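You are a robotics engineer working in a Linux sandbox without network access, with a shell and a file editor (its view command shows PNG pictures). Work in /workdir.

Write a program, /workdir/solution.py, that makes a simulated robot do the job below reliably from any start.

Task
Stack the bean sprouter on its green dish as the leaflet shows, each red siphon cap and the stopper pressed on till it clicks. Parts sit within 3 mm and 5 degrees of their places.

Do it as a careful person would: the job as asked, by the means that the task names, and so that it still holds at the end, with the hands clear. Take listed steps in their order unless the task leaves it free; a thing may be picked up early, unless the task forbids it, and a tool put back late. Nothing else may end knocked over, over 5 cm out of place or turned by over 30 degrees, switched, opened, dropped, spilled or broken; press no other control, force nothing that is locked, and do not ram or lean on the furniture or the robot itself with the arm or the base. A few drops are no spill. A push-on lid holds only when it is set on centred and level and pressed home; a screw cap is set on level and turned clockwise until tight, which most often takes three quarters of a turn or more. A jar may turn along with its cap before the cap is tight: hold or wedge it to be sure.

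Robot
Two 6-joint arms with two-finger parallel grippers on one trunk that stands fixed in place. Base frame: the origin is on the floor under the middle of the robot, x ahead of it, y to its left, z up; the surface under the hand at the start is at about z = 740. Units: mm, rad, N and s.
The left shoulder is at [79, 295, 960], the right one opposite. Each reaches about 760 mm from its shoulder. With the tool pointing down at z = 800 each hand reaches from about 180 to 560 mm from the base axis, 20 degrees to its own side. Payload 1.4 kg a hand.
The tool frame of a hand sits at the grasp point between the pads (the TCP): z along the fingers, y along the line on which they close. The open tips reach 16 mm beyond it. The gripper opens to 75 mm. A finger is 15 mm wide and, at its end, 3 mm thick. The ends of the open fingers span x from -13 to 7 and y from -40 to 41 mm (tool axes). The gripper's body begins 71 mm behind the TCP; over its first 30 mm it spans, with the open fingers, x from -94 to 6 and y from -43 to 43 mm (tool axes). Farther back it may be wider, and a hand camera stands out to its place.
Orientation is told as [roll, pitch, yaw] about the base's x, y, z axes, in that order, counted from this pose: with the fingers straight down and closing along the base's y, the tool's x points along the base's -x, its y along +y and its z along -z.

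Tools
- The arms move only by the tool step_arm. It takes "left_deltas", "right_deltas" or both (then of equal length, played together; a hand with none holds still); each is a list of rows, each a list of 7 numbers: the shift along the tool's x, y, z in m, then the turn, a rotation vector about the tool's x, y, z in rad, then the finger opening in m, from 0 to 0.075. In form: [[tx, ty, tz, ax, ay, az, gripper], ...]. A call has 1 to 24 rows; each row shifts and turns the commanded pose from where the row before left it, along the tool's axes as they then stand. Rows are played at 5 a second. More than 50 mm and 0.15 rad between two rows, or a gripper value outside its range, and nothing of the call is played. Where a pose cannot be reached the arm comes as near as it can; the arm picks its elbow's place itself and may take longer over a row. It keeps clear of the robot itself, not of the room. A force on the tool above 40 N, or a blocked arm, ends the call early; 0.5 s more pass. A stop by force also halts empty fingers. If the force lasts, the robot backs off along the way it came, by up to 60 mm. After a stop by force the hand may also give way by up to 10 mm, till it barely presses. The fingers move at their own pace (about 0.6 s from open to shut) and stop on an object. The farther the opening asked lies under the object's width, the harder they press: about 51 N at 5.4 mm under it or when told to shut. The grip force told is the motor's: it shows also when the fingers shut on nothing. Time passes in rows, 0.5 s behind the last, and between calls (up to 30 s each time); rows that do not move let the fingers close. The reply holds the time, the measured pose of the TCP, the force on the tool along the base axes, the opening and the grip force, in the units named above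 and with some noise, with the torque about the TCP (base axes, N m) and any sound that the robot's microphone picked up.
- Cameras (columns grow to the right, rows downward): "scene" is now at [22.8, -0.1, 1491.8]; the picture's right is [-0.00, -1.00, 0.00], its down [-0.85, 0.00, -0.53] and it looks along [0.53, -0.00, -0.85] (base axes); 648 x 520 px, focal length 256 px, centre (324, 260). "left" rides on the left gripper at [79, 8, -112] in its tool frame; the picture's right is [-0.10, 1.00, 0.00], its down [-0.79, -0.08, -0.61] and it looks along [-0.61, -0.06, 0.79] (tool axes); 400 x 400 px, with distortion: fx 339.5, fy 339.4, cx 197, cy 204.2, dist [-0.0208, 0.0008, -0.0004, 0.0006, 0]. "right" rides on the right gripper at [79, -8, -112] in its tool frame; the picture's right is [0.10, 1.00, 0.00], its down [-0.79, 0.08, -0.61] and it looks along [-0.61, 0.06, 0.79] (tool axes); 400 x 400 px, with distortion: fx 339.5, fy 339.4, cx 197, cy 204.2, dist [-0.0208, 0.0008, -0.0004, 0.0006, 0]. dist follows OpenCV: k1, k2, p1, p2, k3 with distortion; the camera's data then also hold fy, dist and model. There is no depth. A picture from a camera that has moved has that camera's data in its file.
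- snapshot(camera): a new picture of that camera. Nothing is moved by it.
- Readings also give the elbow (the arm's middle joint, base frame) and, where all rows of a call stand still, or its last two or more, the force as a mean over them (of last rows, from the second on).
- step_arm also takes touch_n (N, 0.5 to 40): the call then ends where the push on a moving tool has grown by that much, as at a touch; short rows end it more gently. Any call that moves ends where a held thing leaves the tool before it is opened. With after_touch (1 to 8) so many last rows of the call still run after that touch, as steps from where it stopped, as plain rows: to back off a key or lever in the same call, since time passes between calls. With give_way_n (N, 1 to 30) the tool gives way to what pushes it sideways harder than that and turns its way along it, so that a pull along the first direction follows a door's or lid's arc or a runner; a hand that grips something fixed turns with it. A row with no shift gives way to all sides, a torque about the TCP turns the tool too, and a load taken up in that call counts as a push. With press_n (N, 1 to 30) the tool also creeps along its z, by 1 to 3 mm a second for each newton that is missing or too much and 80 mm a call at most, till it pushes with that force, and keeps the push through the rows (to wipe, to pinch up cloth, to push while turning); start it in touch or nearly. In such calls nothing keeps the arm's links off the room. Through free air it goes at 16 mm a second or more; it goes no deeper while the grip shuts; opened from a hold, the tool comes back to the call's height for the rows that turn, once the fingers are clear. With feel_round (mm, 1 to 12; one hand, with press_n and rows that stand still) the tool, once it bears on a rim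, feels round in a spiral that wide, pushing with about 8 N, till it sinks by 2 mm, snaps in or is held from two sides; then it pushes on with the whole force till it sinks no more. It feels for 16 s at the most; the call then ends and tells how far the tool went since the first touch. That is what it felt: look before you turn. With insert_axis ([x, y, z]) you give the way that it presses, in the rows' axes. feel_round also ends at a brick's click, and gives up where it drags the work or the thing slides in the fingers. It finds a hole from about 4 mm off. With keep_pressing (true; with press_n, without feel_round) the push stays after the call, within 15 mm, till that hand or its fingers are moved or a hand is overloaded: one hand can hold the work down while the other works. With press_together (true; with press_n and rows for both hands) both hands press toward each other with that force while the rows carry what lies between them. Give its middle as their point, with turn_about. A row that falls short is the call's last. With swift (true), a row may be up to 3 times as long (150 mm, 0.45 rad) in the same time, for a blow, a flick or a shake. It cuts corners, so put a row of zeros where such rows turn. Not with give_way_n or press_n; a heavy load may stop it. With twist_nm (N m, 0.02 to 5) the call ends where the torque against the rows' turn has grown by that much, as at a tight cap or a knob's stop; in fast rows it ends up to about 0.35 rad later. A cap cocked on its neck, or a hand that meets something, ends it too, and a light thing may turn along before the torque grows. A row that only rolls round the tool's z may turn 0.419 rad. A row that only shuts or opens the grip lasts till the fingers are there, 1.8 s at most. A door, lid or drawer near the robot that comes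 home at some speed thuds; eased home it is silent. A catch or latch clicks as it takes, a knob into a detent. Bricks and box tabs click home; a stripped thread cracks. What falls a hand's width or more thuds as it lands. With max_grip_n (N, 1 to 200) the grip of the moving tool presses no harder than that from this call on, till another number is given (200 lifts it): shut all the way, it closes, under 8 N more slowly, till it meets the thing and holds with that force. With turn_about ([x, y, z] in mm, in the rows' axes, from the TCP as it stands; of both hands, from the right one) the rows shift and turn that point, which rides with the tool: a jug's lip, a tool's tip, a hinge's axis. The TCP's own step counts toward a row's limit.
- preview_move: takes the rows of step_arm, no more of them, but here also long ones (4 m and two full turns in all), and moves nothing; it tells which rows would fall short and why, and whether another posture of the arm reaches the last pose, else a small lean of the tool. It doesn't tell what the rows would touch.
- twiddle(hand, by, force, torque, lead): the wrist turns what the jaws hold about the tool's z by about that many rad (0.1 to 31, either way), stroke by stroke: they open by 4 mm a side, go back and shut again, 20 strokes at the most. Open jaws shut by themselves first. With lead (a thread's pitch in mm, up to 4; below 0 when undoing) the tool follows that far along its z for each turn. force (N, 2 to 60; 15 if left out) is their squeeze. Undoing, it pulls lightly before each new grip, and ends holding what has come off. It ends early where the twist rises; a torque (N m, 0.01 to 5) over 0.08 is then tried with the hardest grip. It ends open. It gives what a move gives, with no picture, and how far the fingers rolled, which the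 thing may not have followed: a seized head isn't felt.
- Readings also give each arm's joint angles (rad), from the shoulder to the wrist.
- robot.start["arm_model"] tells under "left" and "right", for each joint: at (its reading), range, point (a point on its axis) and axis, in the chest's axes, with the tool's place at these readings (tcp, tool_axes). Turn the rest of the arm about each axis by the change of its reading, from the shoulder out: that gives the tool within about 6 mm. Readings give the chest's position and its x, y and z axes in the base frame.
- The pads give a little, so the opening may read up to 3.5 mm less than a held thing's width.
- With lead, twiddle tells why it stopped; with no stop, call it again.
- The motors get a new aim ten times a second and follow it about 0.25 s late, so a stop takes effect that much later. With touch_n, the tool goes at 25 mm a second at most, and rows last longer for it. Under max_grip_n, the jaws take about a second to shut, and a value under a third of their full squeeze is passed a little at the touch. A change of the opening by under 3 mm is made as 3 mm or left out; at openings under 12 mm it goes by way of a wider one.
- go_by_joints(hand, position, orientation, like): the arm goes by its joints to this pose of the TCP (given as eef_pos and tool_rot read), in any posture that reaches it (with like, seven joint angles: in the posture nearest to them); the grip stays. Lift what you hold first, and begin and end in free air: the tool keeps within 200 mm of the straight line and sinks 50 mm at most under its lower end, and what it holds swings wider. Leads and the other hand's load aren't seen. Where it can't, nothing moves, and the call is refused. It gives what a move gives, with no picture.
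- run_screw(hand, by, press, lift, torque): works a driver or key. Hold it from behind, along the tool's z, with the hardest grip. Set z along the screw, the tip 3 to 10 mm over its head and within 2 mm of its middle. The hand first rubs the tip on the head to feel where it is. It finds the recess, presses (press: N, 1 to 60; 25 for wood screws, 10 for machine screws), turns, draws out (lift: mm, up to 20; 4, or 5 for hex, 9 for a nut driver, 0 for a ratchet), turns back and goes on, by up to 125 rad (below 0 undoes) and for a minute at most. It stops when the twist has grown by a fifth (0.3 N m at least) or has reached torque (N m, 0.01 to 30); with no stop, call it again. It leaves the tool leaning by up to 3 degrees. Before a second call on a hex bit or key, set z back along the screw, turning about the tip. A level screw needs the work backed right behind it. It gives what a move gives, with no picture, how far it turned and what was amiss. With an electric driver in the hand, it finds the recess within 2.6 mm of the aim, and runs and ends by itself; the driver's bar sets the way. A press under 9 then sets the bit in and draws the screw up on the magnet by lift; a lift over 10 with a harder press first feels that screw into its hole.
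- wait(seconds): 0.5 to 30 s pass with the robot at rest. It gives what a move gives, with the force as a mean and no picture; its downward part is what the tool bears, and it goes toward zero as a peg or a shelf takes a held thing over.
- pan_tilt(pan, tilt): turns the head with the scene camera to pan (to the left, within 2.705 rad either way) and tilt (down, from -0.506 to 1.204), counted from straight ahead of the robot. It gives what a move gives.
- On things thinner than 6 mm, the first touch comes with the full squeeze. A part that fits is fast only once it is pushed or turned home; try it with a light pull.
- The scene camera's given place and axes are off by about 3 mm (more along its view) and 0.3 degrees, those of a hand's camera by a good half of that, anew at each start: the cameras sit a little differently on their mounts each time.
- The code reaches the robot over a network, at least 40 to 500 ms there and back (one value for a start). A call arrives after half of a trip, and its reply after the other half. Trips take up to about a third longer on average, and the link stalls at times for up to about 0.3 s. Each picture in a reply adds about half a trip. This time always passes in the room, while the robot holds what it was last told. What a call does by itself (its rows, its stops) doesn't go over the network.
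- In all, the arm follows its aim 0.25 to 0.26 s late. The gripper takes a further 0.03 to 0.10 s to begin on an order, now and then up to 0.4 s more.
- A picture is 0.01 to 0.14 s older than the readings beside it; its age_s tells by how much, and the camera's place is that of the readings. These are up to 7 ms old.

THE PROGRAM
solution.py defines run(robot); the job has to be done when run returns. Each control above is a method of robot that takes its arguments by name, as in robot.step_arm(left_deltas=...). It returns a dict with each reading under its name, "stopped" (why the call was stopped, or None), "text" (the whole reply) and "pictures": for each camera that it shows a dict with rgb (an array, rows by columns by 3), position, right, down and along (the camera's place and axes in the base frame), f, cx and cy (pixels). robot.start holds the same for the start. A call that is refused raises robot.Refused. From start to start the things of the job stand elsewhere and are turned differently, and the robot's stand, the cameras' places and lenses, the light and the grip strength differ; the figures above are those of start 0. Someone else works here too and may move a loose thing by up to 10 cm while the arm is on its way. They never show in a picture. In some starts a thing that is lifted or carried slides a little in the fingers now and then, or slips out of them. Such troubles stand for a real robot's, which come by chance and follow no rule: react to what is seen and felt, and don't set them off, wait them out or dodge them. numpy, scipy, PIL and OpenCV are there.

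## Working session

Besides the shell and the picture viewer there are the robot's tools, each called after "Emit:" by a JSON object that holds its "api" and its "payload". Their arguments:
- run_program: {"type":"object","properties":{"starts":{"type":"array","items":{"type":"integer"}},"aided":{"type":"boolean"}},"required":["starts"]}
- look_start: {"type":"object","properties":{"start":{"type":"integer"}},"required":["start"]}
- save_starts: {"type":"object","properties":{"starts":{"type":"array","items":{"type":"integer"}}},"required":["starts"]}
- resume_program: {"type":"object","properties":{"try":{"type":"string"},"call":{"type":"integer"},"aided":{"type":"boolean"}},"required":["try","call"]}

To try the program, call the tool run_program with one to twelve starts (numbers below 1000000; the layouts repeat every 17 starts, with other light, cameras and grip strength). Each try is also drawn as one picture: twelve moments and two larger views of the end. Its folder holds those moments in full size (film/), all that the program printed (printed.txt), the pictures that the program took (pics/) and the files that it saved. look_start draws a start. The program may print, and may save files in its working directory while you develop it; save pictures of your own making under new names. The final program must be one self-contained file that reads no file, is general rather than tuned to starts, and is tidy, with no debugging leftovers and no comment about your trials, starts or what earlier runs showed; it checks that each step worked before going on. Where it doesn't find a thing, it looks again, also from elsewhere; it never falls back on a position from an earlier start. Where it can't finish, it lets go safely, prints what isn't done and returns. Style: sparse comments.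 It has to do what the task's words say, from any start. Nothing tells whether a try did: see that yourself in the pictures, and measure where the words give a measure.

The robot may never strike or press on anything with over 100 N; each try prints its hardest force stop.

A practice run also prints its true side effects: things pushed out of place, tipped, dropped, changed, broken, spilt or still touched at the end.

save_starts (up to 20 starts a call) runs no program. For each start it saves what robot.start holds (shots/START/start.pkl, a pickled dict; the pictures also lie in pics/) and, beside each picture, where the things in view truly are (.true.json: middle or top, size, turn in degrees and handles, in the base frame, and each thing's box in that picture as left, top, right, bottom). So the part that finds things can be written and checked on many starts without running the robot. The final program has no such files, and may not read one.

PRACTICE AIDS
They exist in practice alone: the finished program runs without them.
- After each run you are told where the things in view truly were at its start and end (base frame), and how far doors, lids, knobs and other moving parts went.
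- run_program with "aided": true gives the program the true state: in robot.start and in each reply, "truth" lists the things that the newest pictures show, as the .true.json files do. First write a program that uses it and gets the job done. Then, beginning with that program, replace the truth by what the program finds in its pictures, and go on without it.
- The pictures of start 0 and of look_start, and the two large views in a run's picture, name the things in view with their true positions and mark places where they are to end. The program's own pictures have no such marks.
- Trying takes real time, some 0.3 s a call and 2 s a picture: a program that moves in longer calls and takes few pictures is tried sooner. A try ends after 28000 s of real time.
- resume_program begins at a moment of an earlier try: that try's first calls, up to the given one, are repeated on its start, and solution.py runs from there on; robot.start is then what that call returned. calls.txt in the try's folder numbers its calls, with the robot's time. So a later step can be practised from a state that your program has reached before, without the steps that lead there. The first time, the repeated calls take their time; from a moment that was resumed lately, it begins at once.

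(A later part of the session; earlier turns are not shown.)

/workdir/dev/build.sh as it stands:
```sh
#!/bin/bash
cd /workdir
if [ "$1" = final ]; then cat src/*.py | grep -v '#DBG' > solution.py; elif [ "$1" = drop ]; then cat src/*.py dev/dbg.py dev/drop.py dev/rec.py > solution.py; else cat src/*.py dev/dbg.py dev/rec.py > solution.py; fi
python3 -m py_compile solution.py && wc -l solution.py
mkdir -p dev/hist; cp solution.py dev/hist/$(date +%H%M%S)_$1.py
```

```bash
cd /workdir && sed -n 1,380p src/d_job.py
```

```text
# The job

ORDER = [TRAY, CAP, TRAY, CAP, TRAY, CAP, LID, STOPPER]
LID_LEVEL = 145
PIPE_HEIGHT = 24
GRIP_HEIGHT = {DISH: 32, TRAY: 36, LID: 34.5, CAP: 26.5, STOPPER: 34}
GRIP_RADIUS = {DISH: 64, TRAY: 64.5, LID: 0, CAP: 0, STOPPER: 0}
GRIP_WIDTH = {DISH: 4.6, TRAY: 4.4, LID: 31.7, CAP: 19.7, STOPPER: 25}
FIT_DEPTH = {TRAY: 6.8, LID: 6.8, CAP: 17, STOPPER: 10}


@dataclass(eq=False)
class Grasp:
    """How an arm takes a thing, and the spin of the hand from facing outward when it puts it down."""
    arm: Arm
    yaw: float
    pitch: float
    spin: float
    cost: float

    def on(self, thing):
        shape, axes, back = thing.shape, leaning(self.yaw, self.pitch), 12 * np.sin(self.pitch)
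        if thing.toppled:
            under = thing.at(0.7 * shape.height) * FLAT + UP * thing.bottom
            return Pose(under + turn(UP * self.yaw) @ [-back, 0, 23], axes)
        reach = turn(UP * self.yaw) @ [-back, self.arm.sign * GRIP_RADIUS[shape], GRIP_HEIGHT[shape]]
        tilt = turn_between(UP, thing.axis)
        return Pose(thing.foot + tilt @ reach, tilt @ axes)


def strain(arm, pose, shape, columns, rise):
    """What it costs to grip or let go at a pose and to rise from it; infinite where that cannot be done."""
    slack = min(arm.slack(pose), arm.slack(pose.shifted(UP * rise)))
    if slack < 2:
        return np.inf
    room = clearance(arm.body(pose, GRIP_WIDTH[shape] + JAW_ROOM), columns)
    return np.inf if room < 1 else (max(0, 25 - slack) / 10) ** 2 + (max(0, 18 - room) / 5) ** 2


def levelling(axis):
    """Tool axes that bring an axis in the hand as near upright as a hand on the table can."""
    swing = turn_of(turn_between(DOWN_AXES @ axis, UP))
    return turn(np.clip(swing, [-0.25, -0.87, 0], [0.25, 0.61, 0])) @ DOWN_AXES


def placing(arm, held, place, spin=0.0):
    """The tool pose that stands a held thing on a place."""
    pos, level = place, levelling(held.axis)
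    for _ in range(3):
        axes = turn(UP * (arm.heading(pos) + spin)) @ level
        thing = held.carried(Pose(np.zeros(3), axes))
        pos = place - thing.middle * FLAT - UP * thing.bottom
    return Pose(pos, axes)


def seat_on(under, shape):
    mouth = PIPE_HEIGHT if shape is CAP else under.shape.height
    return Thing(shape, under.at(mouth - FIT_DEPTH[shape]))


def viewpoint(arm, point, distance, axes):
    """The pose from which the hand's camera has a point in the clear part of its picture."""
    return Pose(point - axes @ arm.mount.carry(distance * unit(np.array([0, -0.24, 1]))), axes)


def crossing(first, second):
    """A sighting, corrected by a second one from another side."""
    weights = [np.eye(3) - 0.98 * np.outer(thing.doubt, thing.doubt) for thing in (first, second)]
    shift = np.linalg.solve(sum(weights), weights[1] @ (second.foot - first.foot))
    return first.shifted(shift) if norm(shift) < 10 else first


def astray(thing):
    return thing.tilt > 0.1 or thing.bottom > TABLE + 20


class Bench:
    """What stands where on the table, and what the arms can do about it."""

    def __init__(self, robot):
        self.robot = robot
        self.arms = [Arm(robot, "left"), Arm(robot, "right")]
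        self.todo = list(ORDER)
        self.stack, self.loose, self.clutter = [], [], []
        self.ground, self.misses, self.bad_grasps = [], [], []
        self.scene = None

    def other(self, arm):
        return self.arms[arm is self.arms[0]]

    def columns(self, without=None):
        return [column(t) for t in self.loose + self.stack if t is not without] + self.clutter

    def obstacles(self, thing):
        """The columns round a thing; of a big part that carries it, only what stands up beside it."""
        columns = list(self.clutter)
        for t in self.loose + self.stack:
            if t is thing:
                continue
            if t.shape.small or apart(t.middle, thing.middle) > t.shape.radius:
                columns.append(column(t))
            elif thing.shape.small:
                columns += relief(t)
        return columns

    def park(self, *arms):
        for arm in arms:
            if norm(arm.aim.pos - arm.rest.pos) > 40:
                arm.travel(arm.rest, self.columns())
            if arm.stopped and not arm.held:
                arm.restate()

    def overview(self):
        picture = self.robot.snapshot(camera="scene")["pictures"]["scene"]
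        self.scene = View(picture, camera_pose(picture))
        return self.scene

    def survey(self):
        """Finds the stack and all loose parts, with the hands' cameras where the head's does not show them."""
        self.park(*self.arms)
        view = self.overview()
        before = self.stack[:1]
        self.find_stack(view)
        if before and apart(before[0].foot, self.stack[0].foot) > 10:
            for arm in self.arms:
                arm.registered = False
        tilted, self.loose = [t for t in self.loose if t.tilt > 0.1], []
        for shape in (LID, TRAY, CAP, STOPPER):
            for thing in self.detect(view, shape, self.todo.count(shape)):
                known = [t for t in tilted if t.shape is shape and apart(t.middle, thing.middle) < 20]
                self.loose.append(known[0] if known else thing)
        self.clutter = self.things_on_mat(view)
        if self.missing():
            self.look_around()
        dbg("survey", *self.stack[:1], "|", *self.loose, len(self.clutter))  #DBG
        if not self.stack:
            raise Trouble("the dish is not in sight")

    def missing(self):
        shapes = [t.shape for t in self.loose]
        wanted = [shape for shape in (LID, TRAY, CAP, STOPPER) if shapes.count(shape) < self.todo.count(shape)]
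        return wanted if self.stack else [DISH, *wanted]

    def find_stack(self, view):
        if len(self.stack) < 2:
            known, self.stack = self.stack, []
            self.stack = self.detect(view, DISH, 1) or known
            return
        top = self.stack[-1]
        for within in (10, 115):
            clear = view.without(self.loose)
            seen = clear.fit(clear.search(top, within), 0.01, slide=5, reach=3)
            shift = view.at_height(seen.middle, top.middle[2]) - top.middle
            dbg("  stack", within, seen.match, shift)  #DBG
            if seen.match > 0.5 and view.tint(seen) > 0.5:
                self.stack = [t.shifted(shift * (norm(shift) > 12)) for t in self.stack]
                return

    def candidates(self, view, shape):
        """Spots that may be a part not yet found. Red is sought within the loose parts, too."""
        clear = view.without(self.stack + [t for t in self.loose if shape is not CAP or t.shape.small])
        spots = clear.spots(shape)
        for spot in spots:
            spot.match -= 0.1 * sum(t.shape is shape and apart(t.middle, spot.middle) < 15 for t in self.misses)
        return sorted((s for s in spots if s.match > shape.contrast), key=lambda s: -s.match)

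    def detect(self, view, shape, count):
        found = []
        for spot in self.candidates(view, shape) if count else []:
            seen = spot if shape.small else view.fit(view.search(spot, 14), 0.02, slide=5, reach=3)
            thing = spot.shifted(view.at_height(seen.middle, spot.middle[2]) - spot.middle)
            if (shape.small or spot.match * seen.match > 0.55) and len(found) < count:
                found.append(thing)
        return found

    def things_on_mat(self, view):
        pixels = view.project(MAP + UP * TABLE)
        mat = ndimage.binary_opening(view.sample(view.colours["blue"], pixels) > 0.5, iterations=4)
        hull = np.zeros(mat.shape, np.uint8)
        if mat.any():
            cv2.fillConvexPoly(hull, cv2.convexHull(cv2.findNonZero(np.uint8(mat))), 1)
        taken = (hull > 0) & ~mat & view.without(self.stack + self.loose).shows(pixels)
        taken = ndimage.binary_opening(taken, iterations=5)
        return [[x, y, 10, TABLE + 80] for x, y, _ in MAP[::8, ::8][taken[::8, ::8]]]

    def look_around(self):
        dbg("LOOK AROUND", [s.name for s in self.missing()])  #DBG
        for arm in self.arms:
            arm.opening = 75
            if self.stack and self.missing():
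                self.look_on_stack(arm)
            for heading in np.radians([-60, -30, 0]) * arm.sign:
                if self.missing():
                    pos = arm.shoulder + turn(UP * heading) @ [330, 0, TABLE + 240]
                    arm.travel(Pose(pos, leaning(heading, 0.1)), self.columns())
                    self.look_on_table(arm.look())
            self.park(arm)

    def look_on_table(self, view):
        for shape in self.missing():
            for spot in self.candidates(view, shape):
                thing = shape in self.missing() and view.examine(spot, 25)
                dbg("   try", spot, thing)  #DBG
                if thing and thing.match > 0.55 and (shape.small or abs(thing.bottom - TABLE - 15) < 35):
                    if shape.small:
                        thing = spot
                    if all(t.shape is not shape or apart(t.middle, thing.middle) > 25 for t in self.loose + self.stack):
                        (self.stack if shape is DISH else self.loose).append(thing)

    def look_on_stack(self, arm):
        top = self.stack[-1]
        arm.travel(viewpoint(arm, top.at(top.shape.height), 280, leaning(arm.heading(top.foot), 0.1)), self.columns())
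        view = arm.look()
        for shape in self.missing():
            if shape.small:
                spots = [s for s in view.spots(shape, top.foot[2] + 8) if apart(s.foot, top.foot) < top.shape.radius]
                spots = [s for s in spots if top.shape is not CAPPED_TRAY or apart(s.foot, top.foot) > 15]
                things = [view.examine(s, 15) for s in spots]
            else:
                things = [view.examine(seat_on(top, shape), 60)]
            dbg("   on stack", *things)  #DBG
            floor = top.foot[2] + (-15 if shape.small else 20)
            self.loose += [t for t in things if t and t.match > 0.55 and t.foot[2] > floor][:1]

    def best_grasp(self, thing, place, columns, limit=np.inf):
        """The easiest grasp from which a thing can also be stood on a place, or None."""
        pitches = np.radians(np.arange(-35, 51, 5) if place[2] == TABLE else np.arange(0, 46, 5))
        options = []
        for arm in self.arms:
            heading = arm.heading(thing.foot)
            twists = np.radians(np.arange(-100, 101, 10))
            if abs(thing.axis[2]) < 0.6:
                twists = (np.arctan2(*thing.axis[1::-1]) - heading + np.arange(4) * np.pi / 2) % (2 * np.pi) - np.pi
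            tried = [g for g, pos in self.bad_grasps if g.arm is arm and apart(pos, thing.middle) < 25]
            for twist, pitch in itertools.product(twists, pitches):
                yaw = heading + twist
                cost = twist ** 2 + (4 * pitch - 1) ** 2 + apart(thing.foot, arm.shoulder) / 1000
                cost += 3 * sum(abs(g.yaw - yaw) < 0.3 and abs(g.pitch - pitch) < 0.15 for g in tried)
                if thing.toppled:
                    axis = thing.axis @ leaning(yaw, pitch)
                    cost += 30 * angle_between(levelling(axis) @ axis, UP)
                for spin in (0, -1.5, 1.5) if thing.toppled else (0,):
                    options.append(Grasp(arm, yaw, pitch, spin, cost + abs(spin)))
        best, around = None, [c for c in columns if norm(c[:2] - place[:2]) > 20 and c[3] > place[2] + 5]
        for grasp in sorted(options, key=lambda g: g.cost):
            if grasp.cost >= limit:
                break
            pose = grasp.on(thing)
            grasp.cost += strain(grasp.arm, pose, thing.shape, columns, 70)
            if grasp.cost < limit:
                end = placing(grasp.arm, thing.carried(pose.inverse()), place, grasp.spin)
                grasp.cost += strain(grasp.arm, end, thing.shape, around, 40)
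            if grasp.cost < limit:
                best, limit = grasp, grasp.cost
        return best

    def free_places(self, room, columns):
        """Places amid those where parts have stood, and so on the table, that are clear of the columns."""
        self.ground += [t.foot[:2] for t in self.loose + self.stack]
        span = cv2.convexHull(np.float32(self.ground))
        places = MAP[::6, ::6].reshape(-1, 3) + UP * TABLE
        places = places[[cv2.pointPolygonTest(span, tuple(p[:2]), False) > 0 for p in places]]
        return places[gaps(places, columns)[0].min(1, initial=999) > room]

    def blocked(self, thing, site):
        """Whether a full stack at the site would crowd a small part, hide it or keep the hands from it."""
        away, tower = apart(thing.foot, site), column(Thing(LID, site + UP * LID_LEVEL))
        if away > 300 or not thing.shape.small:
            return False
        if away < DISH.radius + 35 or clearance(np.linspace(thing.middle, self.scene.eye, 60), [tower]) < 18:
            return True
        columns = [column(t) for t in self.loose if t is not thing and t.shape.small]
        unhindered = self.best_grasp(thing, site + UP * 120, columns)
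        limit = max(4.2, unhindered.cost + 1 if unhindered else 0)
        return not self.best_grasp(thing, site + UP * 120, [*columns, tower], limit)

    def choose_site(self):
        """Where both arms can build with ease, and the small parts that have to make way for that."""
        dish = self.stack[0].foot
        sites = self.free_places(DISH.radius + 28, [column(t) for t in self.loose if not t.shape.small] + self.clutter)
        sites = np.vstack([dish, sites[apart(sites, dish) > 30]])
        reach = np.array([apart(sites, arm.shoulder) for arm in self.arms])
        costs = (np.maximum(0, reach.max(0) - 485) / 35) ** 2 + (np.maximum(0, 460 - reach.min(0)) / 22) ** 2
        costs[1:] += 2 + apart(sites[1:], dish) / 300
        least = costs + sum(1.5 * (apart(sites, t.foot) < DISH.radius + 35) for t in self.loose)
        best = np.inf, dish, []
        for k in np.argsort(least)[:40]:
            if least[k] < best[0]:
                way = [t for t in self.loose if self.blocked(t, sites[k])]
                best = min(best, (costs[k] + 1.5 * len(way), sites[k], way), key=lambda b: b[0])
        dbg("site", best[0], best[1], *best[2])  #DBG
        return best[1:]

    def spare_places(self, thing, site):
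        """Handy places where a thing is out of the way of a stack at the site, the nearest first."""
        radius = thing.shape.radius
        places = self.free_places(radius + (32 if thing.shape.small else 15), self.columns(thing))
        places = places[apart(places, site) > DISH.radius + radius + (50 if thing.shape.small else 15)]
        reach = np.min([apart(places, arm.shoulder) for arm in self.arms], 0)
        places = places[np.argsort(apart(places, thing.foot) + 2 * abs(reach - 400))][:300:4]
        return (place for place in places if not self.blocked(Thing(thing.shape, place), site))


class Job(Bench):
    def __init__(self, robot):
        super().__init__(robot)
        self.frame = self.origin = None
        self.dish_moves = 0

    def pick(self, thing, grasp):
        """Homes in on a thing by the hand's camera, grips it and lifts it."""
        arm, shape, seen = grasp.arm, thing.shape, thing
        dbg("PICK", thing, arm.side, np.degrees([grasp.yaw - arm.heading(thing.foot), grasp.pitch, grasp.spin]), grasp.cost)  #DBG
        self.bad_grasps.append((grasp, thing.middle))
        arm.opening = GRIP_WIDTH[shape] + JAW_ROOM
        for back, rise, within in ((35, 65, 30), (6, 42, 10)):
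            columns = [*self.columns(thing), column(seen)]
            hover = grasp.on(seen).shifted(turn(UP * grasp.yaw) @ [-back, 0, rise])
            if clearance(arm.body(hover, arm.opening), columns) < 15 or arm.slack(hover) < 0:
                hover = grasp.on(seen).shifted(UP * rise)
            arm.travel(hover, columns)
            seen = arm.look().examine(seen, within)
            dbg("  seen", seen, dbg_truth(thing.foot))  #DBG
            if seen is None:
                self.misses.append(thing)
                raise Unseen(f"the {shape.name} is not where it was")
            if angle_between(seen.axis, thing.axis) > (0.5 if shape.small else 0.15):
                thing.foot, thing.axis = seen.foot + (thing.middle - seen.middle) * FLAT, seen.axis
                raise Trouble(f"the {shape.name} does not stand as expected")
        if arm.close_in(grasp.on(seen)):
            arm.set_grip(0)
        dbg("  at grasp", arm.pose.pos - grasp.on(seen).pos, "gap", arm.gap, "lag", arm.pose.pos - arm.aim.pos)  #DBG
        if abs(arm.gap - GRIP_WIDTH[shape]) > 2.5:
            arm.release()
            raise Trouble(f"the grip on the {shape.name} failed")
        self.bad_grasps.pop()
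        arm.held, self.origin = seen.carried(arm.pose.inverse()), arm.pose
        (self.stack if shape is DISH else self.loose).remove(thing)
        arm.nudge(UP * (45 if shape is DISH else 25), step=8)
        arm.check_held(8)

    def put_down(self, arm, pose):
        rise = 50 if arm.held.shape is DISH else 25
        dbg("PUT", arm.held.carried(pose))  #DBG
        arm.travel(pose.shifted(UP * rise), self.columns())
        arm.nudge((pose.pos - arm.pose.pos) * FLAT)
        arm.lower(rise)
        dbg("  down at", arm.pose.pos - pose.pos, "lag", arm.pose.pos - arm.aim.pos)  #DBG
        if arm.pose.pos[2] - pose.pos[2] > 14 and pose is not self.origin:
            self.clutter.append(column(arm.load))
            raise Trouble(f"something lies under the {arm.held.shape.name}")
        thing = Thing(arm.held.shape, arm.load.middle * FLAT + UP * TABLE)
        (self.stack if thing.shape is DISH else self.loose).append(thing)
        arm.release()

    def move(self, thing, places, tries=1):
        """Stands a thing on the best of the first few places that a hand can bring it to, if there is one."""
        columns = self.obstacles(thing)
        plans = ((self.best_grasp(thing, place, columns), place) for place in itertools.islice(places, 20))
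        plans = list(itertools.islice((plan for plan in plans if plan[0]), tries))
        if plans:
            grasp, place = min(plans, key=lambda plan: plan[0].cost)
            self.pick(thing, grasp)
            self.put_down(grasp.arm, placing(grasp.arm, grasp.arm.held, place, grasp.spin))
        return bool(plans)

    def move_aside(self, thing, site):
        return self.move(thing, self.spare_places(thing, site), 8 if thing.toppled else 1)

    def free_hands(self):
        """Stands whatever a hand still holds on the table, or else puts it back where it came from."""
        for arm in self.arms:
            if arm.held:
                arm.follow([arm.pose.shifted(UP * 25)], 8, pause=1)
                self.park(self.other(arm))
                places = self.spare_places(arm.held.carried(self.origin), self.stack[0].foot) if self.stack else []
                poses = (placing(arm, arm.held, place) for place in places)
                good = (pose for pose in poses if strain(arm, pose, arm.held.shape, self.columns(), 40) < 8)
                self.put_down(arm, next(good, self.origin))
```

```bash
cd /workdir && sed -n 381,900p src/d_job.py
```

```text
    def prepare(self):
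        """Makes one move toward a dish that both hands can work on; tells whether one was needed."""
        site, way = self.choose_site()
        if any(self.move_aside(thing, site) for thing in way):
            return True
        crowded = any(apart(thing.foot, site) < DISH.radius + 25 for thing in way)
        if apart(site, self.stack[0].foot) < 1 or crowded or self.dish_moves >= 3:
            return False
        self.dish_moves += 1
        return self.move(self.stack[0], [site])

    def sight_stack(self, arm, pose):
        top, arm.opening = self.stack[-1], 75
        arm.travel(pose, self.columns())
        seen = arm.look().locate(top, 35, 0.05 if arm.registered else 0.1)
        dbg("  sees", arm.side, seen, np.degrees(arm.lean), arm.bias)  #DBG
        if seen is None or seen.tilt > 0.2 or abs(seen.foot[2] - top.foot[2]) > 25:
            raise Unseen(f"the {top.shape.name} is not where it was")
        return seen

    def register(self, arm):
        top, arm.bias = self.stack[-1], np.zeros(3)
        arm.register(self.sight_stack(arm, viewpoint(arm, top.middle, 215, leaning(arm.heading(top.foot), 0.4))), top)
        arm.registered = True
        self.park(arm)

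    def post(self, watcher):
        """Brings a hand to where its camera sees the whole stack, square to the other hand's view."""
        top = self.stack[-1]
        axes = leaning(self.other(watcher).heading(top.foot) - watcher.sign * np.pi / 2, 0.49)
        seen = self.sight_stack(watcher, viewpoint(watcher, 0.6 * top.middle + 0.4 * self.stack[0].middle, 355, axes))
        level = turn_between(seen.axis, UP)
        self.frame = Pose(top.foot - level @ seen.foot, level)

    def watch(self, arm):
        """The posted hand's picture of what an arm is doing, with that arm left out."""
        view = self.other(arm).look()
        view.eye, view.axes = self.frame.carry(view.eye), self.frame.axes @ view.axes
        for part in (*fingers(arm.gap), PALM, CAMERA):
            view.free &= ~view.cover(arm.pose.carry(part), 2)
        return view

    def measure(self, arm, within):
        """Where the held part is over the stack, which is where both hands' lines of sight cross."""
        shape, top = arm.held.shape, self.stack[-1]
        if shape.small:
            under = arm.check_held(6, [top]).locate(top, within, 0.03, [arm.load])
            if not under:
                raise Unseen(f"the {top.shape.name} is not where it was")
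            arm.register(under, top)
            near = replace(arm.load, doubt=unit(arm.load.foot - arm.pose.carry(arm.mount.pos)))
            far = self.watch(arm).fit(near, 0.005, [top], slide=3, reach=4)
            dbg("     views", near.foot - top.foot, far.foot - top.foot, far.match, "|", dbg_rel(top, shape))  #DBG
            return crossing(near, far) if far.match > 0.5 else near
        view = self.watch(arm)
        far = view.locate(arm.load, within, 0.05, [top])
        if not far or view.fit(top, 0.005, [far], slide=1, reach=3).match < 0.3:
            raise Unseen(f"the {shape.name} and its seat are not both in sight")
        arm.register(arm.load, far)
        if shape is LID:
            return far
        view = arm.check_held(6).without([arm.load], 0.5)
        under = view.fit(view.search(top, 7), 0.003, slide=2, reach=5)
        near = replace(under, foot=arm.load.foot + top.foot - under.foot)
        dbg("     views", near.foot - top.foot, far.foot - top.foot, near.match, near.doubt, "|", dbg_rel(top, shape))  #DBG
        return crossing(far, near) if near.match > 0.28 else far

    def stand_aside(self, arm, hover):
        """Takes the held part out of the other hand's way, and out of its view."""
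        if (arm.pose.pos - self.stack[0].foot)[1] * arm.sign < 200:
            aside = turn(UP * 0.35 * arm.sign)
            arm.travel(Pose(arm.shoulder + aside @ (hover.pos - arm.shoulder), aside @ hover.axes), self.columns())

    def insert(self, arm, seat):
        """Steers the held part over its seat by sight and lowers it; tells whether it went in."""
        depth = FIT_DEPTH[seat.shape]
        for k in range(12):
            part = self.measure(arm, 8 if k else 20)
            off = part.foot - seat.foot
            dbg("     off", off, part, "lag", arm.pose.pos - arm.aim.pos, "|", dbg_truth(self.stack[-1].foot))  #DBG
            if k and apart(part.foot, seat.foot) < 0.8 + 0.07 * k and off[2] < depth + 10:
                break
            swing = turn_between(part.axis, UP) if k == 0 or part.tilt > 0.03 else np.eye(3)
            lever = arm.pose.pos - part.foot
            shift = (UP * (depth + 4) - off) * [0.7, 0.7, 0.45]
            arm.nudge(shift + swing @ lever - lever, turn_of(swing))
        start = arm.pose.pos
        arm.lower(off[2])
        off = off + arm.pose.pos - start
        dbg("     lowered", off, "lag", arm.pose.pos - arm.aim.pos)  #DBG
        return norm(off * FLAT) < 6 and off[2] < 5

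    def mount(self, arm):
        """Fits the held part on the stack and checks that it sits."""
        shape, watcher = arm.held.shape, self.other(arm)
        for beyond in (0, 0, 2.5, -2.5):
            seat = seat_on(self.stack[-1], shape)
            hover = placing(arm, arm.held, seat.at(FIT_DEPTH[shape] + 24))
            try:
                self.stand_aside(arm, hover)
                self.post(watcher)
                arm.travel(hover, self.columns())
                arm.check_held(12)
                if self.insert(arm, seat.shifted(watcher.outward(seat.foot) * beyond)):
                    break
                dbg("RETRY insert")  #DBG
                arm.follow([arm.pose.shifted(UP * 25)], 8, pause=1)
            except Unseen:
                dbg("RETRY unseen")  #DBG
                self.stand_aside(arm, hover)
                self.park(watcher)
                self.find_stack(self.overview())
        else:
            raise Trouble(f"the {shape.name} does not go in")
        if shape.small:
            arm.press()
            if self.todo.pop(0) is CAP:
                self.stack[-1].shape = CAPPED_TRAY
            arm.release()
            return
        self.loose.append(seat)
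        arm.release()
        view = self.watch(arm)
        part = view.locate(seat, 8, 0.05, self.stack[-1:])
        dbg("  after", part and (part.foot - seat.foot, norm(np.cross(part.foot - seat.foot, unit(seat.foot - view.eye)))), part, dbg_truth(self.stack[-1].foot))  #DBG
        if not part or part.tilt > 0.035 or norm(np.cross(part.foot - seat.foot, unit(seat.foot - view.eye))) > 2.8:
            raise Trouble(f"the {shape.name} does not sit flat")
        self.stack.append(self.loose.pop())
        self.todo.pop(0)

    def advance(self):
        """Looks at the table and makes the next move."""
        self.survey()
        if not all(arm.registered for arm in self.arms):
            for arm in self.arms:
                self.register(arm)
            return
        site, shape = self.stack[0].foot, self.todo[0]
        odd = [t for t in self.loose if astray(t) and (t.toppled or t.shape is not shape)]
        if any(self.move_aside(thing, site) for thing in odd) or len(self.stack) == 1 and self.prepare():
            return
        seat, parts = seat_on(self.stack[-1], shape).foot, [t for t in self.loose if t.shape is shape]
        plans = [(t, self.best_grasp(t, seat, self.obstacles(t))) for t in parts]
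        plans = sorted((plan for plan in plans if plan[1]), key=lambda plan: (not astray(plan[0]), plan[1].cost))
        if plans:
            self.pick(*plans[0])
            self.mount(plans[0][1].arm)
            return
        for part, thing in itertools.product(parts, self.loose):
            columns = [c for c in self.obstacles(part) if c != column(thing)]
            if (thing is part or self.best_grasp(part, seat, columns)) and self.move_aside(thing, site):
                return
        raise Trouble(f"no {shape.name} is in sight and in reach")

    def shear(self):
        """How far the lid is off the middle of the dish, taken across each hand's line of sight."""
        acrosses, offsets = [], []
        for arm in self.arms:
            self.post(arm)
            view = self.watch(self.other(arm))
            dish = view.fit(self.stack[0], 0.0001, self.stack[1:], reach=6)
            acrosses.append(unit(np.cross(UP, dish.foot - view.eye))[:2])
            offsets.append((self.stack[0].foot - dish.foot)[:2] @ acrosses[-1] * (dish.match > 0.35))
            dbg("     dish", dish)  #DBG
        dbg("SHEAR", np.linalg.solve(acrosses, offsets), dbg_truth(self.stack[0].foot))  #DBG
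        return np.append(np.linalg.solve(acrosses, offsets), 0)

    def straighten(self):
        """The play between the trays adds up, so the lid is drawn over the middle of the dish by its stopper."""
        for allowed in (0.8, 1.5, 1.8):
            shear = self.shear()
            if norm(shear) < allowed:
                return
            lid, stopper = self.stack[-1], seat_on(self.stack[-1], STOPPER)
            grasp = self.best_grasp(stopper, stopper.foot, [])
            arm = grasp.arm
            self.post(self.other(arm))
            arm.opening = GRIP_WIDTH[STOPPER] + JAW_ROOM
            arm.travel(grasp.on(stopper).shifted(UP * 40), [*self.columns(), column(stopper)])
            seen = arm.look().locate(lid, 20, 0.03, [stopper])
            if not seen:
                raise Unseen("the lid is not where it was")
            arm.register(seen, lid)
            if not arm.close_in(grasp.on(stopper)):
                raise Trouble("the grip on the stopper failed")
            arm.set_grip(0)
            arm.follow([arm.pose.shifted(-UP * 2)], 3, pause=1)
            for k in range(8):
                view = self.watch(arm)
                off = 1.3 * shear + view.at_height(view.fit(lid, 0.002, reach=6).foot, lid.foot[2]) - lid.foot
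                dbg("     shear", off, "lag", arm.pose.pos - arm.aim.pos, dbg_truth(self.stack[0].foot))  #DBG
                if not 0.6 + 0.05 * k < norm(off) < 9:
                    break
                arm.nudge(-0.5 * off - 0.4 * unit(off))
            arm.set_grip(arm.gap + JAW_ROOM)
            arm.nudge(UP * 45, step=10)

    def build(self):
        setbacks = 0
        while self.todo:
            left = len(self.todo)
            try:
                self.free_hands()
                self.advance()
                reason = "the parts could not be arranged"
            except Trouble as trouble:
                reason = str(trouble)
                dbg("TROUBLE", trouble)  #DBG
            setbacks = 0 if len(self.todo) < left else setbacks + 1
            if setbacks > 12:
                raise Trouble(reason)
        self.clutter.append(column(seat_on(self.stack[-1], STOPPER)))
        self.straighten()

    def withdraw(self):
        with suppress(Trouble):
            self.free_hands()
        for arm in self.arms:
            with suppress(Trouble):
                if arm.opening == 0:
                    arm.release()
                self.park(arm)


def run(robot):
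    job = Job(robot)
    try:
        job.build()
    except (Trouble, robot.Refused) as trouble:
        print("Not done:", ", ".join(shape.name for shape in job.todo) or "centring the lid", "-", trouble)
    job.withdraw()
```

```bash
cd /workdir && dev/build.sh && cat dev/dbg.py dev/rec.py dev/drop.py dev/verdict.py dev/odd.py dev/t18.py dev/n.sh; nproc; free -g
```

```text
1381 solution.py


import pickle as _pk, time as _time
np.set_printoptions(suppress=True, precision=1, linewidth=220)
_LOG = []
_NOTES = []
_VIEWS = []
_TRUTH = [[]]
def dbg(*a):
    _NOTES.append('[%d] ' % len(_LOG) + ' '.join(('%.2f' % x) if isinstance(x, (float, np.floating)) else ('%s %s tilt%s m%.2f' % (x.shape.name, x.foot, np.degrees(x.axis[:2]), x.match)) if isinstance(x, Thing) else str(x) for x in a))
def dbg_fit(view, thing, px, hits):
    if globals().get('_KEEP'):
        if not hasattr(view, 'marks'):
            view.marks = []; _VIEWS.append((len(_LOG), view.rgb, view.marks, view.free))
        view.marks.append((px[view.shows(px)], hits[view.shows(px)], thing))
def dbg_truth(p, r=30):
    ts = sorted([t for t in _TRUTH[0] if np.hypot(t['centre'][0] - p[0], t['centre'][1] - p[1]) < r and t['foot_top_z'][0] > p[2] - 5], key=lambda t: t['foot_top_z'][0])
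    return ' ; '.join('%s %d %d %d t%d' % (t['name'].split()[-1], *t['centre'][:2], t['foot_top_z'][0], t['tilt']) for t in (ts if len(ts) < 3 else [ts[0], ts[-1]]))
def dbg_draw(v, sc=1.0):
    n, rgb, marks, free = v
    im = rgb[..., ::-1].copy(); im[~free] = im[~free] * np.array([.8, .8, 1.]) + [0, 0, 0]
    im[(cv2.morphologyEx(free.astype(np.uint8), cv2.MORPH_GRADIENT, np.ones((2, 2))) > 0)] = (255, 0, 255)
    im = cv2.resize(im, None, fx=sc, fy=sc, interpolation=cv2.INTER_CUBIC)
    for px, hits, t in marks:
        for u, h in zip(px, hits): cv2.circle(im, tuple(np.int32(np.round((u + .5) * sc - .5))), 1 if sc > 1.4 else 0, (255, 0, 0) if h else (0, 255, 255), -1)
    cv2.putText(im, str(n), (4, 14), 0, .5, (0, 255, 255)); return im
def mont(a, cols, fn='/workdir/m0.png'):
    a = list(a); h = max(i.shape[0] for i in a); w = max(i.shape[1] for i in a)
    a = [cv2.copyMakeBorder(i, 0, h - i.shape[0], 0, w - i.shape[1], 0) for i in a]
    while len(a) % cols: a.append(a[0] * 0)
    cv2.imwrite(fn, np.vstack([np.hstack(a[i:i + cols]) for i in range(0, len(a), cols)]))
def dbg_rel(top, shape):
    ts = [t for t in _TRUTH[0] if np.hypot(t['centre'][0] - top.foot[0], t['centre'][1] - top.foot[1]) < 30]
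    a = [t for t in ts if t['name'].endswith(top.shape.name) and abs(t['foot_top_z'][0] - top.foot[2]) < 5]
    b = sorted([t for t in ts if t['name'].endswith(shape.name) and t['foot_top_z'][0] > top.foot[2] + 5], key=lambda t: t['foot_top_z'][0])
    return np.array(b[-1]['centre']) - a[0]['centre'] + UP * (top.shape.height - shape.height) / 2 if a and b else None


class _Rec:
    def __init__(s, robot):
        s._r = robot; s.start = robot.start; s.Refused = robot.Refused
    def __getattr__(s, name):
        def call(**kw):
            try: r = getattr(s._r, name)(**kw)
            except s.Refused as e:
                _LOG.append((name, kw, 'REFUSED %s' % e)); dbg('REFUSED', e); raise
            _LOG.append((name, kw, r))
            if name == 'snapshot' and r.get('truth'): _TRUTH[0] = r['truth']
            if name == 'snapshot' and kw['camera'] == 'scene' and r.get('truth'):
                odd = ['%s %s z%s t%d' % (t['name'].split()[-1], t['centre'], t['foot_top_z'][0], t['tilt']) for t in r['truth'] if t['name'].startswith(('sprout', 'siphon')) and t['tilt'] > 4]
                if odd: dbg('   ODD', *odd)
            if name != 'snapshot':
                extra = [l for l in r['text'].split('\n') if not l.startswith(('left_', 'right_', 'chest', 'head', 'clock')) and 'joints allow' not in l and 'stops so far' not in l]
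                if extra: dbg('   !!', extra, 't=%s' % r.get('clock'))
            return r
        return call
_run = run
def run(robot):
    import traceback
    try: _run(_Rec(robot))
    except Exception: dbg(traceback.format_exc()); raise
    finally:
        if not globals().get('_KEEP'):
            _pk.dump((robot.start, _LOG), open('log.pkl', 'wb')); open('notes.txt', 'w').write('\n'.join(_NOTES) + '\n')
            print('; '.join(n.replace('TROUBLE ', '')[:60] for n in _NOTES if 'TROUBLE' in n or 'RETRY' in n or 'LOOK AROUND' in n)[:400])

# practice only: lets go of parts in mid-carry, to exercise the recovery
_P = {'small': 0.6, 'big': 0.0}
_DROP = {}
_travel, _play = Arm.travel, Arm.play
def _t(self, goal, columns):
    if 'rng' not in _DROP: _DROP.update(rng=np.random.default_rng(int(np.sum(self.robot.start['pictures']['scene']['rgb']))), n=0, last=-99)
    r = _DROP['rng']
    if self.held and _DROP['n'] < 4 and len(_LOG) - _DROP['last'] > 60 and goal.pos[2] > 800 and r.random() < _P['small' if self.held.shape.small else 'big']:
        _DROP['at'] = r.uniform(0.15, 1.0); _DROP['n'] += 1; _DROP['last'] = len(_LOG)
    _travel(self, goal, columns)
def _p(self, commands):
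    if 'at' not in _DROP: return _play(self, commands)
    k = max(1, int(_DROP.pop('at') * (len(commands) - 2)))
    if k > 20: _play(self, commands[:k - 20]); commands = commands[k - 20:]; k = 20
    rows = []
    for i, command in enumerate(commands[:k + 2]):
        shift, rot = self.command.inverse().carry(command.pos), self.command.axes.T @ command.axes
        rows.append([float(x) for x in (*shift / 1000, *turn_of(rot), (self.gap + 5) / 1000 * (i >= k))]); self.command = command
    self.read(self.robot.step_arm(**{self.side + "_deltas": rows}))
    dbg('TEST DROP', self.load)
    self.held, self.opening = None, self.gap
    raise Trouble('test drop')
Arm.travel, Arm.play = _t, _p
"""verdict.py RUNPREFIX: end state from the last truth in each log"""
import glob,pickle,sys,numpy as np
for d in sorted(glob.glob('/workdir/runs/'+sys.argv[1]+'*')):
    N=open(d+'/notes.txt').read()
    print(d[14:], 'snaps',N.count('heard: snap'),'thuds',N.count('thud'),'left',N.count('left the tool'),'stops',N.count('stopped in'),'trouble',N.count('TROUBLE'),'retry',N.count('RETRY'),[l.split('SHEAR')[1].split(']')[0]+']' for l in N.split('\n') if 'SHEAR' in l])
"""collects hand pictures of toppled (and some upright) small parts"""
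from lib import *
import pickle
data=[]
for d in sorted(glob.glob('/workdir/runs/02[1-9]*')+glob.glob('/workdir/runs/03*')):
    try: start,LOG=pickle.load(open(d+'/log.pkl','rb'))
    except Exception: continue
    seen=set(); opening={'left':75,'right':75}
    for i,(n,kw,r) in enumerate(LOG):
        if n=='step_arm':
            for k in kw:
                if k.endswith('deltas'): opening[k.split('_')[0]]=kw[k][-1][-1]*1000
        if n!='snapshot' or kw['camera']=='scene' or not r.get('truth') or opening[kw['camera']]<40: continue
        p=r['pictures'][kw['camera']]
        for t in r['truth']:
            if t['name'] in SH and SH[t['name']].small and (t['tilt']>30 or t['centre'][2]<755):
                dist=norm(np.array(t['centre'])-p['position'])
                key=(tuple(t['centre']),tuple(np.round(np.array(p['position'])/15)))
                px=View(p,camera_pose(p)).project(np.array(t['centre'],float))
                if key in seen or dist>(380 if t['tilt']>30 else 240) or not(100<px[0]<300 and 20<px[1]<230) or t['tilt']<30 and opening[kw['camera']]>60: continue
                seen.add(key); data.append((d[14:],i+1,kw['camera'],p,t,opening[kw['camera']],px))
pickle.dump(data,open('/workdir/dev/odd.pkl','wb'))
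ims=[]
for d,i,side,p,t,op,px in data:
    if t['tilt']>30 and d[:3]=='023' and norm(np.array(t['centre'])-p['position'])<230:
        im=cv2.resize(cv2.getRectSubPix(p['rgb'][...,::-1].copy(),(110,110),tuple(px)),None,fx=2,fy=2,interpolation=cv2.INTER_CUBIC)
        cv2.putText(im,'%s %d t%d'%(d[-2:],i,t['tilt']),(3,14),0,.5,(255,0,0)); ims.append(im)
print(len(data),len(ims)); mont(ims[::3][:48],8)
from lib import *
import lib,pickle,sys
lib._KEEP=False
np.set_printoptions(precision=1,suppress=True)
data=pickle.load(open('/workdir/dev/shear.pkl','rb'))
R=[]
for d,i,side,p,st in data:
    v=View(p,camera_pose(p))
    v.free[int(v.centre[1] + 0.29 * v.focal[1]):] = False
    sg=1 if side=='left' else -1
    mount=Pose(np.array([79,8*sg,-112.]),turn(turn_of(np.array([[-.1*sg,1,0],[-.79,-.08*sg,-.61],[-.61,-.06*sg,.79]]).T)))
    cam=camera_pose(p); back=mount.inverse(); tool=Pose(cam.carry(back.pos),cam.axes@back.axes)
    for f in fingers(75): v.free&=~v.cover(tool.carry(f),9)
    shapes=[DISH,CAPPED_TRAY,CAPPED_TRAY,CAPPED_TRAY,LID]
    zs=740+np.array([0,33.2,70.4,107.6,144.8])
    stack=[Thing(s,np.r_[st[-1,:2],z]) for s,z in zip(shapes,zs)]
    lid=v.locate(stack[-1],35,0.1)
    if not lid or lid.match<0.7: continue
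    level=turn_between(lid.axis,UP); fr=Pose(stack[-1].foot-level@lid.foot,level)
    v.eye,v.axes=fr.carry(v.eye),fr.axes@v.axes
    ac=unit(np.cross(UP,stack[0].foot-v.eye))
    true=(st[-1]-st[0])@ac
    dish=v.fit(stack[0],1e-4,stack[1:],reach=6)
    e1=(stack[0].foot-dish.foot)@ac
    rolls=[]
    for k,t in enumerate(stack[:-1]):
        t0=v.fit(t,1e-4,[s for s in stack if s is not t],reach=5,slide=3)
        f=v.fit(t0,0.03,[s for s in stack if s is not t],reach=2,slide=3)
        rolls.append(f.axis@ac*135)
    R.append([e1-true,*(e1-np.array(rolls)-true)])
    print(d,i,side,'true %.1f'%true,'err',np.array(R[-1]),'%.2f %.2f'%(lid.match,dish.match))
R=np.array(R); np.set_printoptions(precision=2)
print(np.sqrt((R**2).mean(0)),'mean',np.sqrt((R.mean(1)**2).mean()),'median',np.sqrt((np.median(R,1)**2).mean()),abs(R[:,0]).max(),abs(R.mean(1)).max(),abs(np.median(R,1)).max())
#!/bin/bash
# n.sh RUNPREFIX first last [grep pattern] [width]
f=$(ls -d /workdir/runs/$1* | head -1)/notes.txt
awk -v a=$2 -v b=$3 '{n=$1; gsub(/[\[\]]/,"",n); if (n+0>0) c=n+0; if (c>=a && c<=b) print}' $f | grep -E "${4:-.}" | sed -e 's/siphon //g' -e 's/  */ /g' -e 's/\.0\b//g' -e 's/\[ /[/g' -e 's/\. / /g' -e 's/\.\]/]/g' -e 's/ \]/]/g' -e 's/ tilt\[0 0\]//g' | cut -c1-${5:-220}
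2
               total        used        free      shared  buff/cache   available
Mem:               3           0           2           0           0           3
Swap:              0           0           0
```

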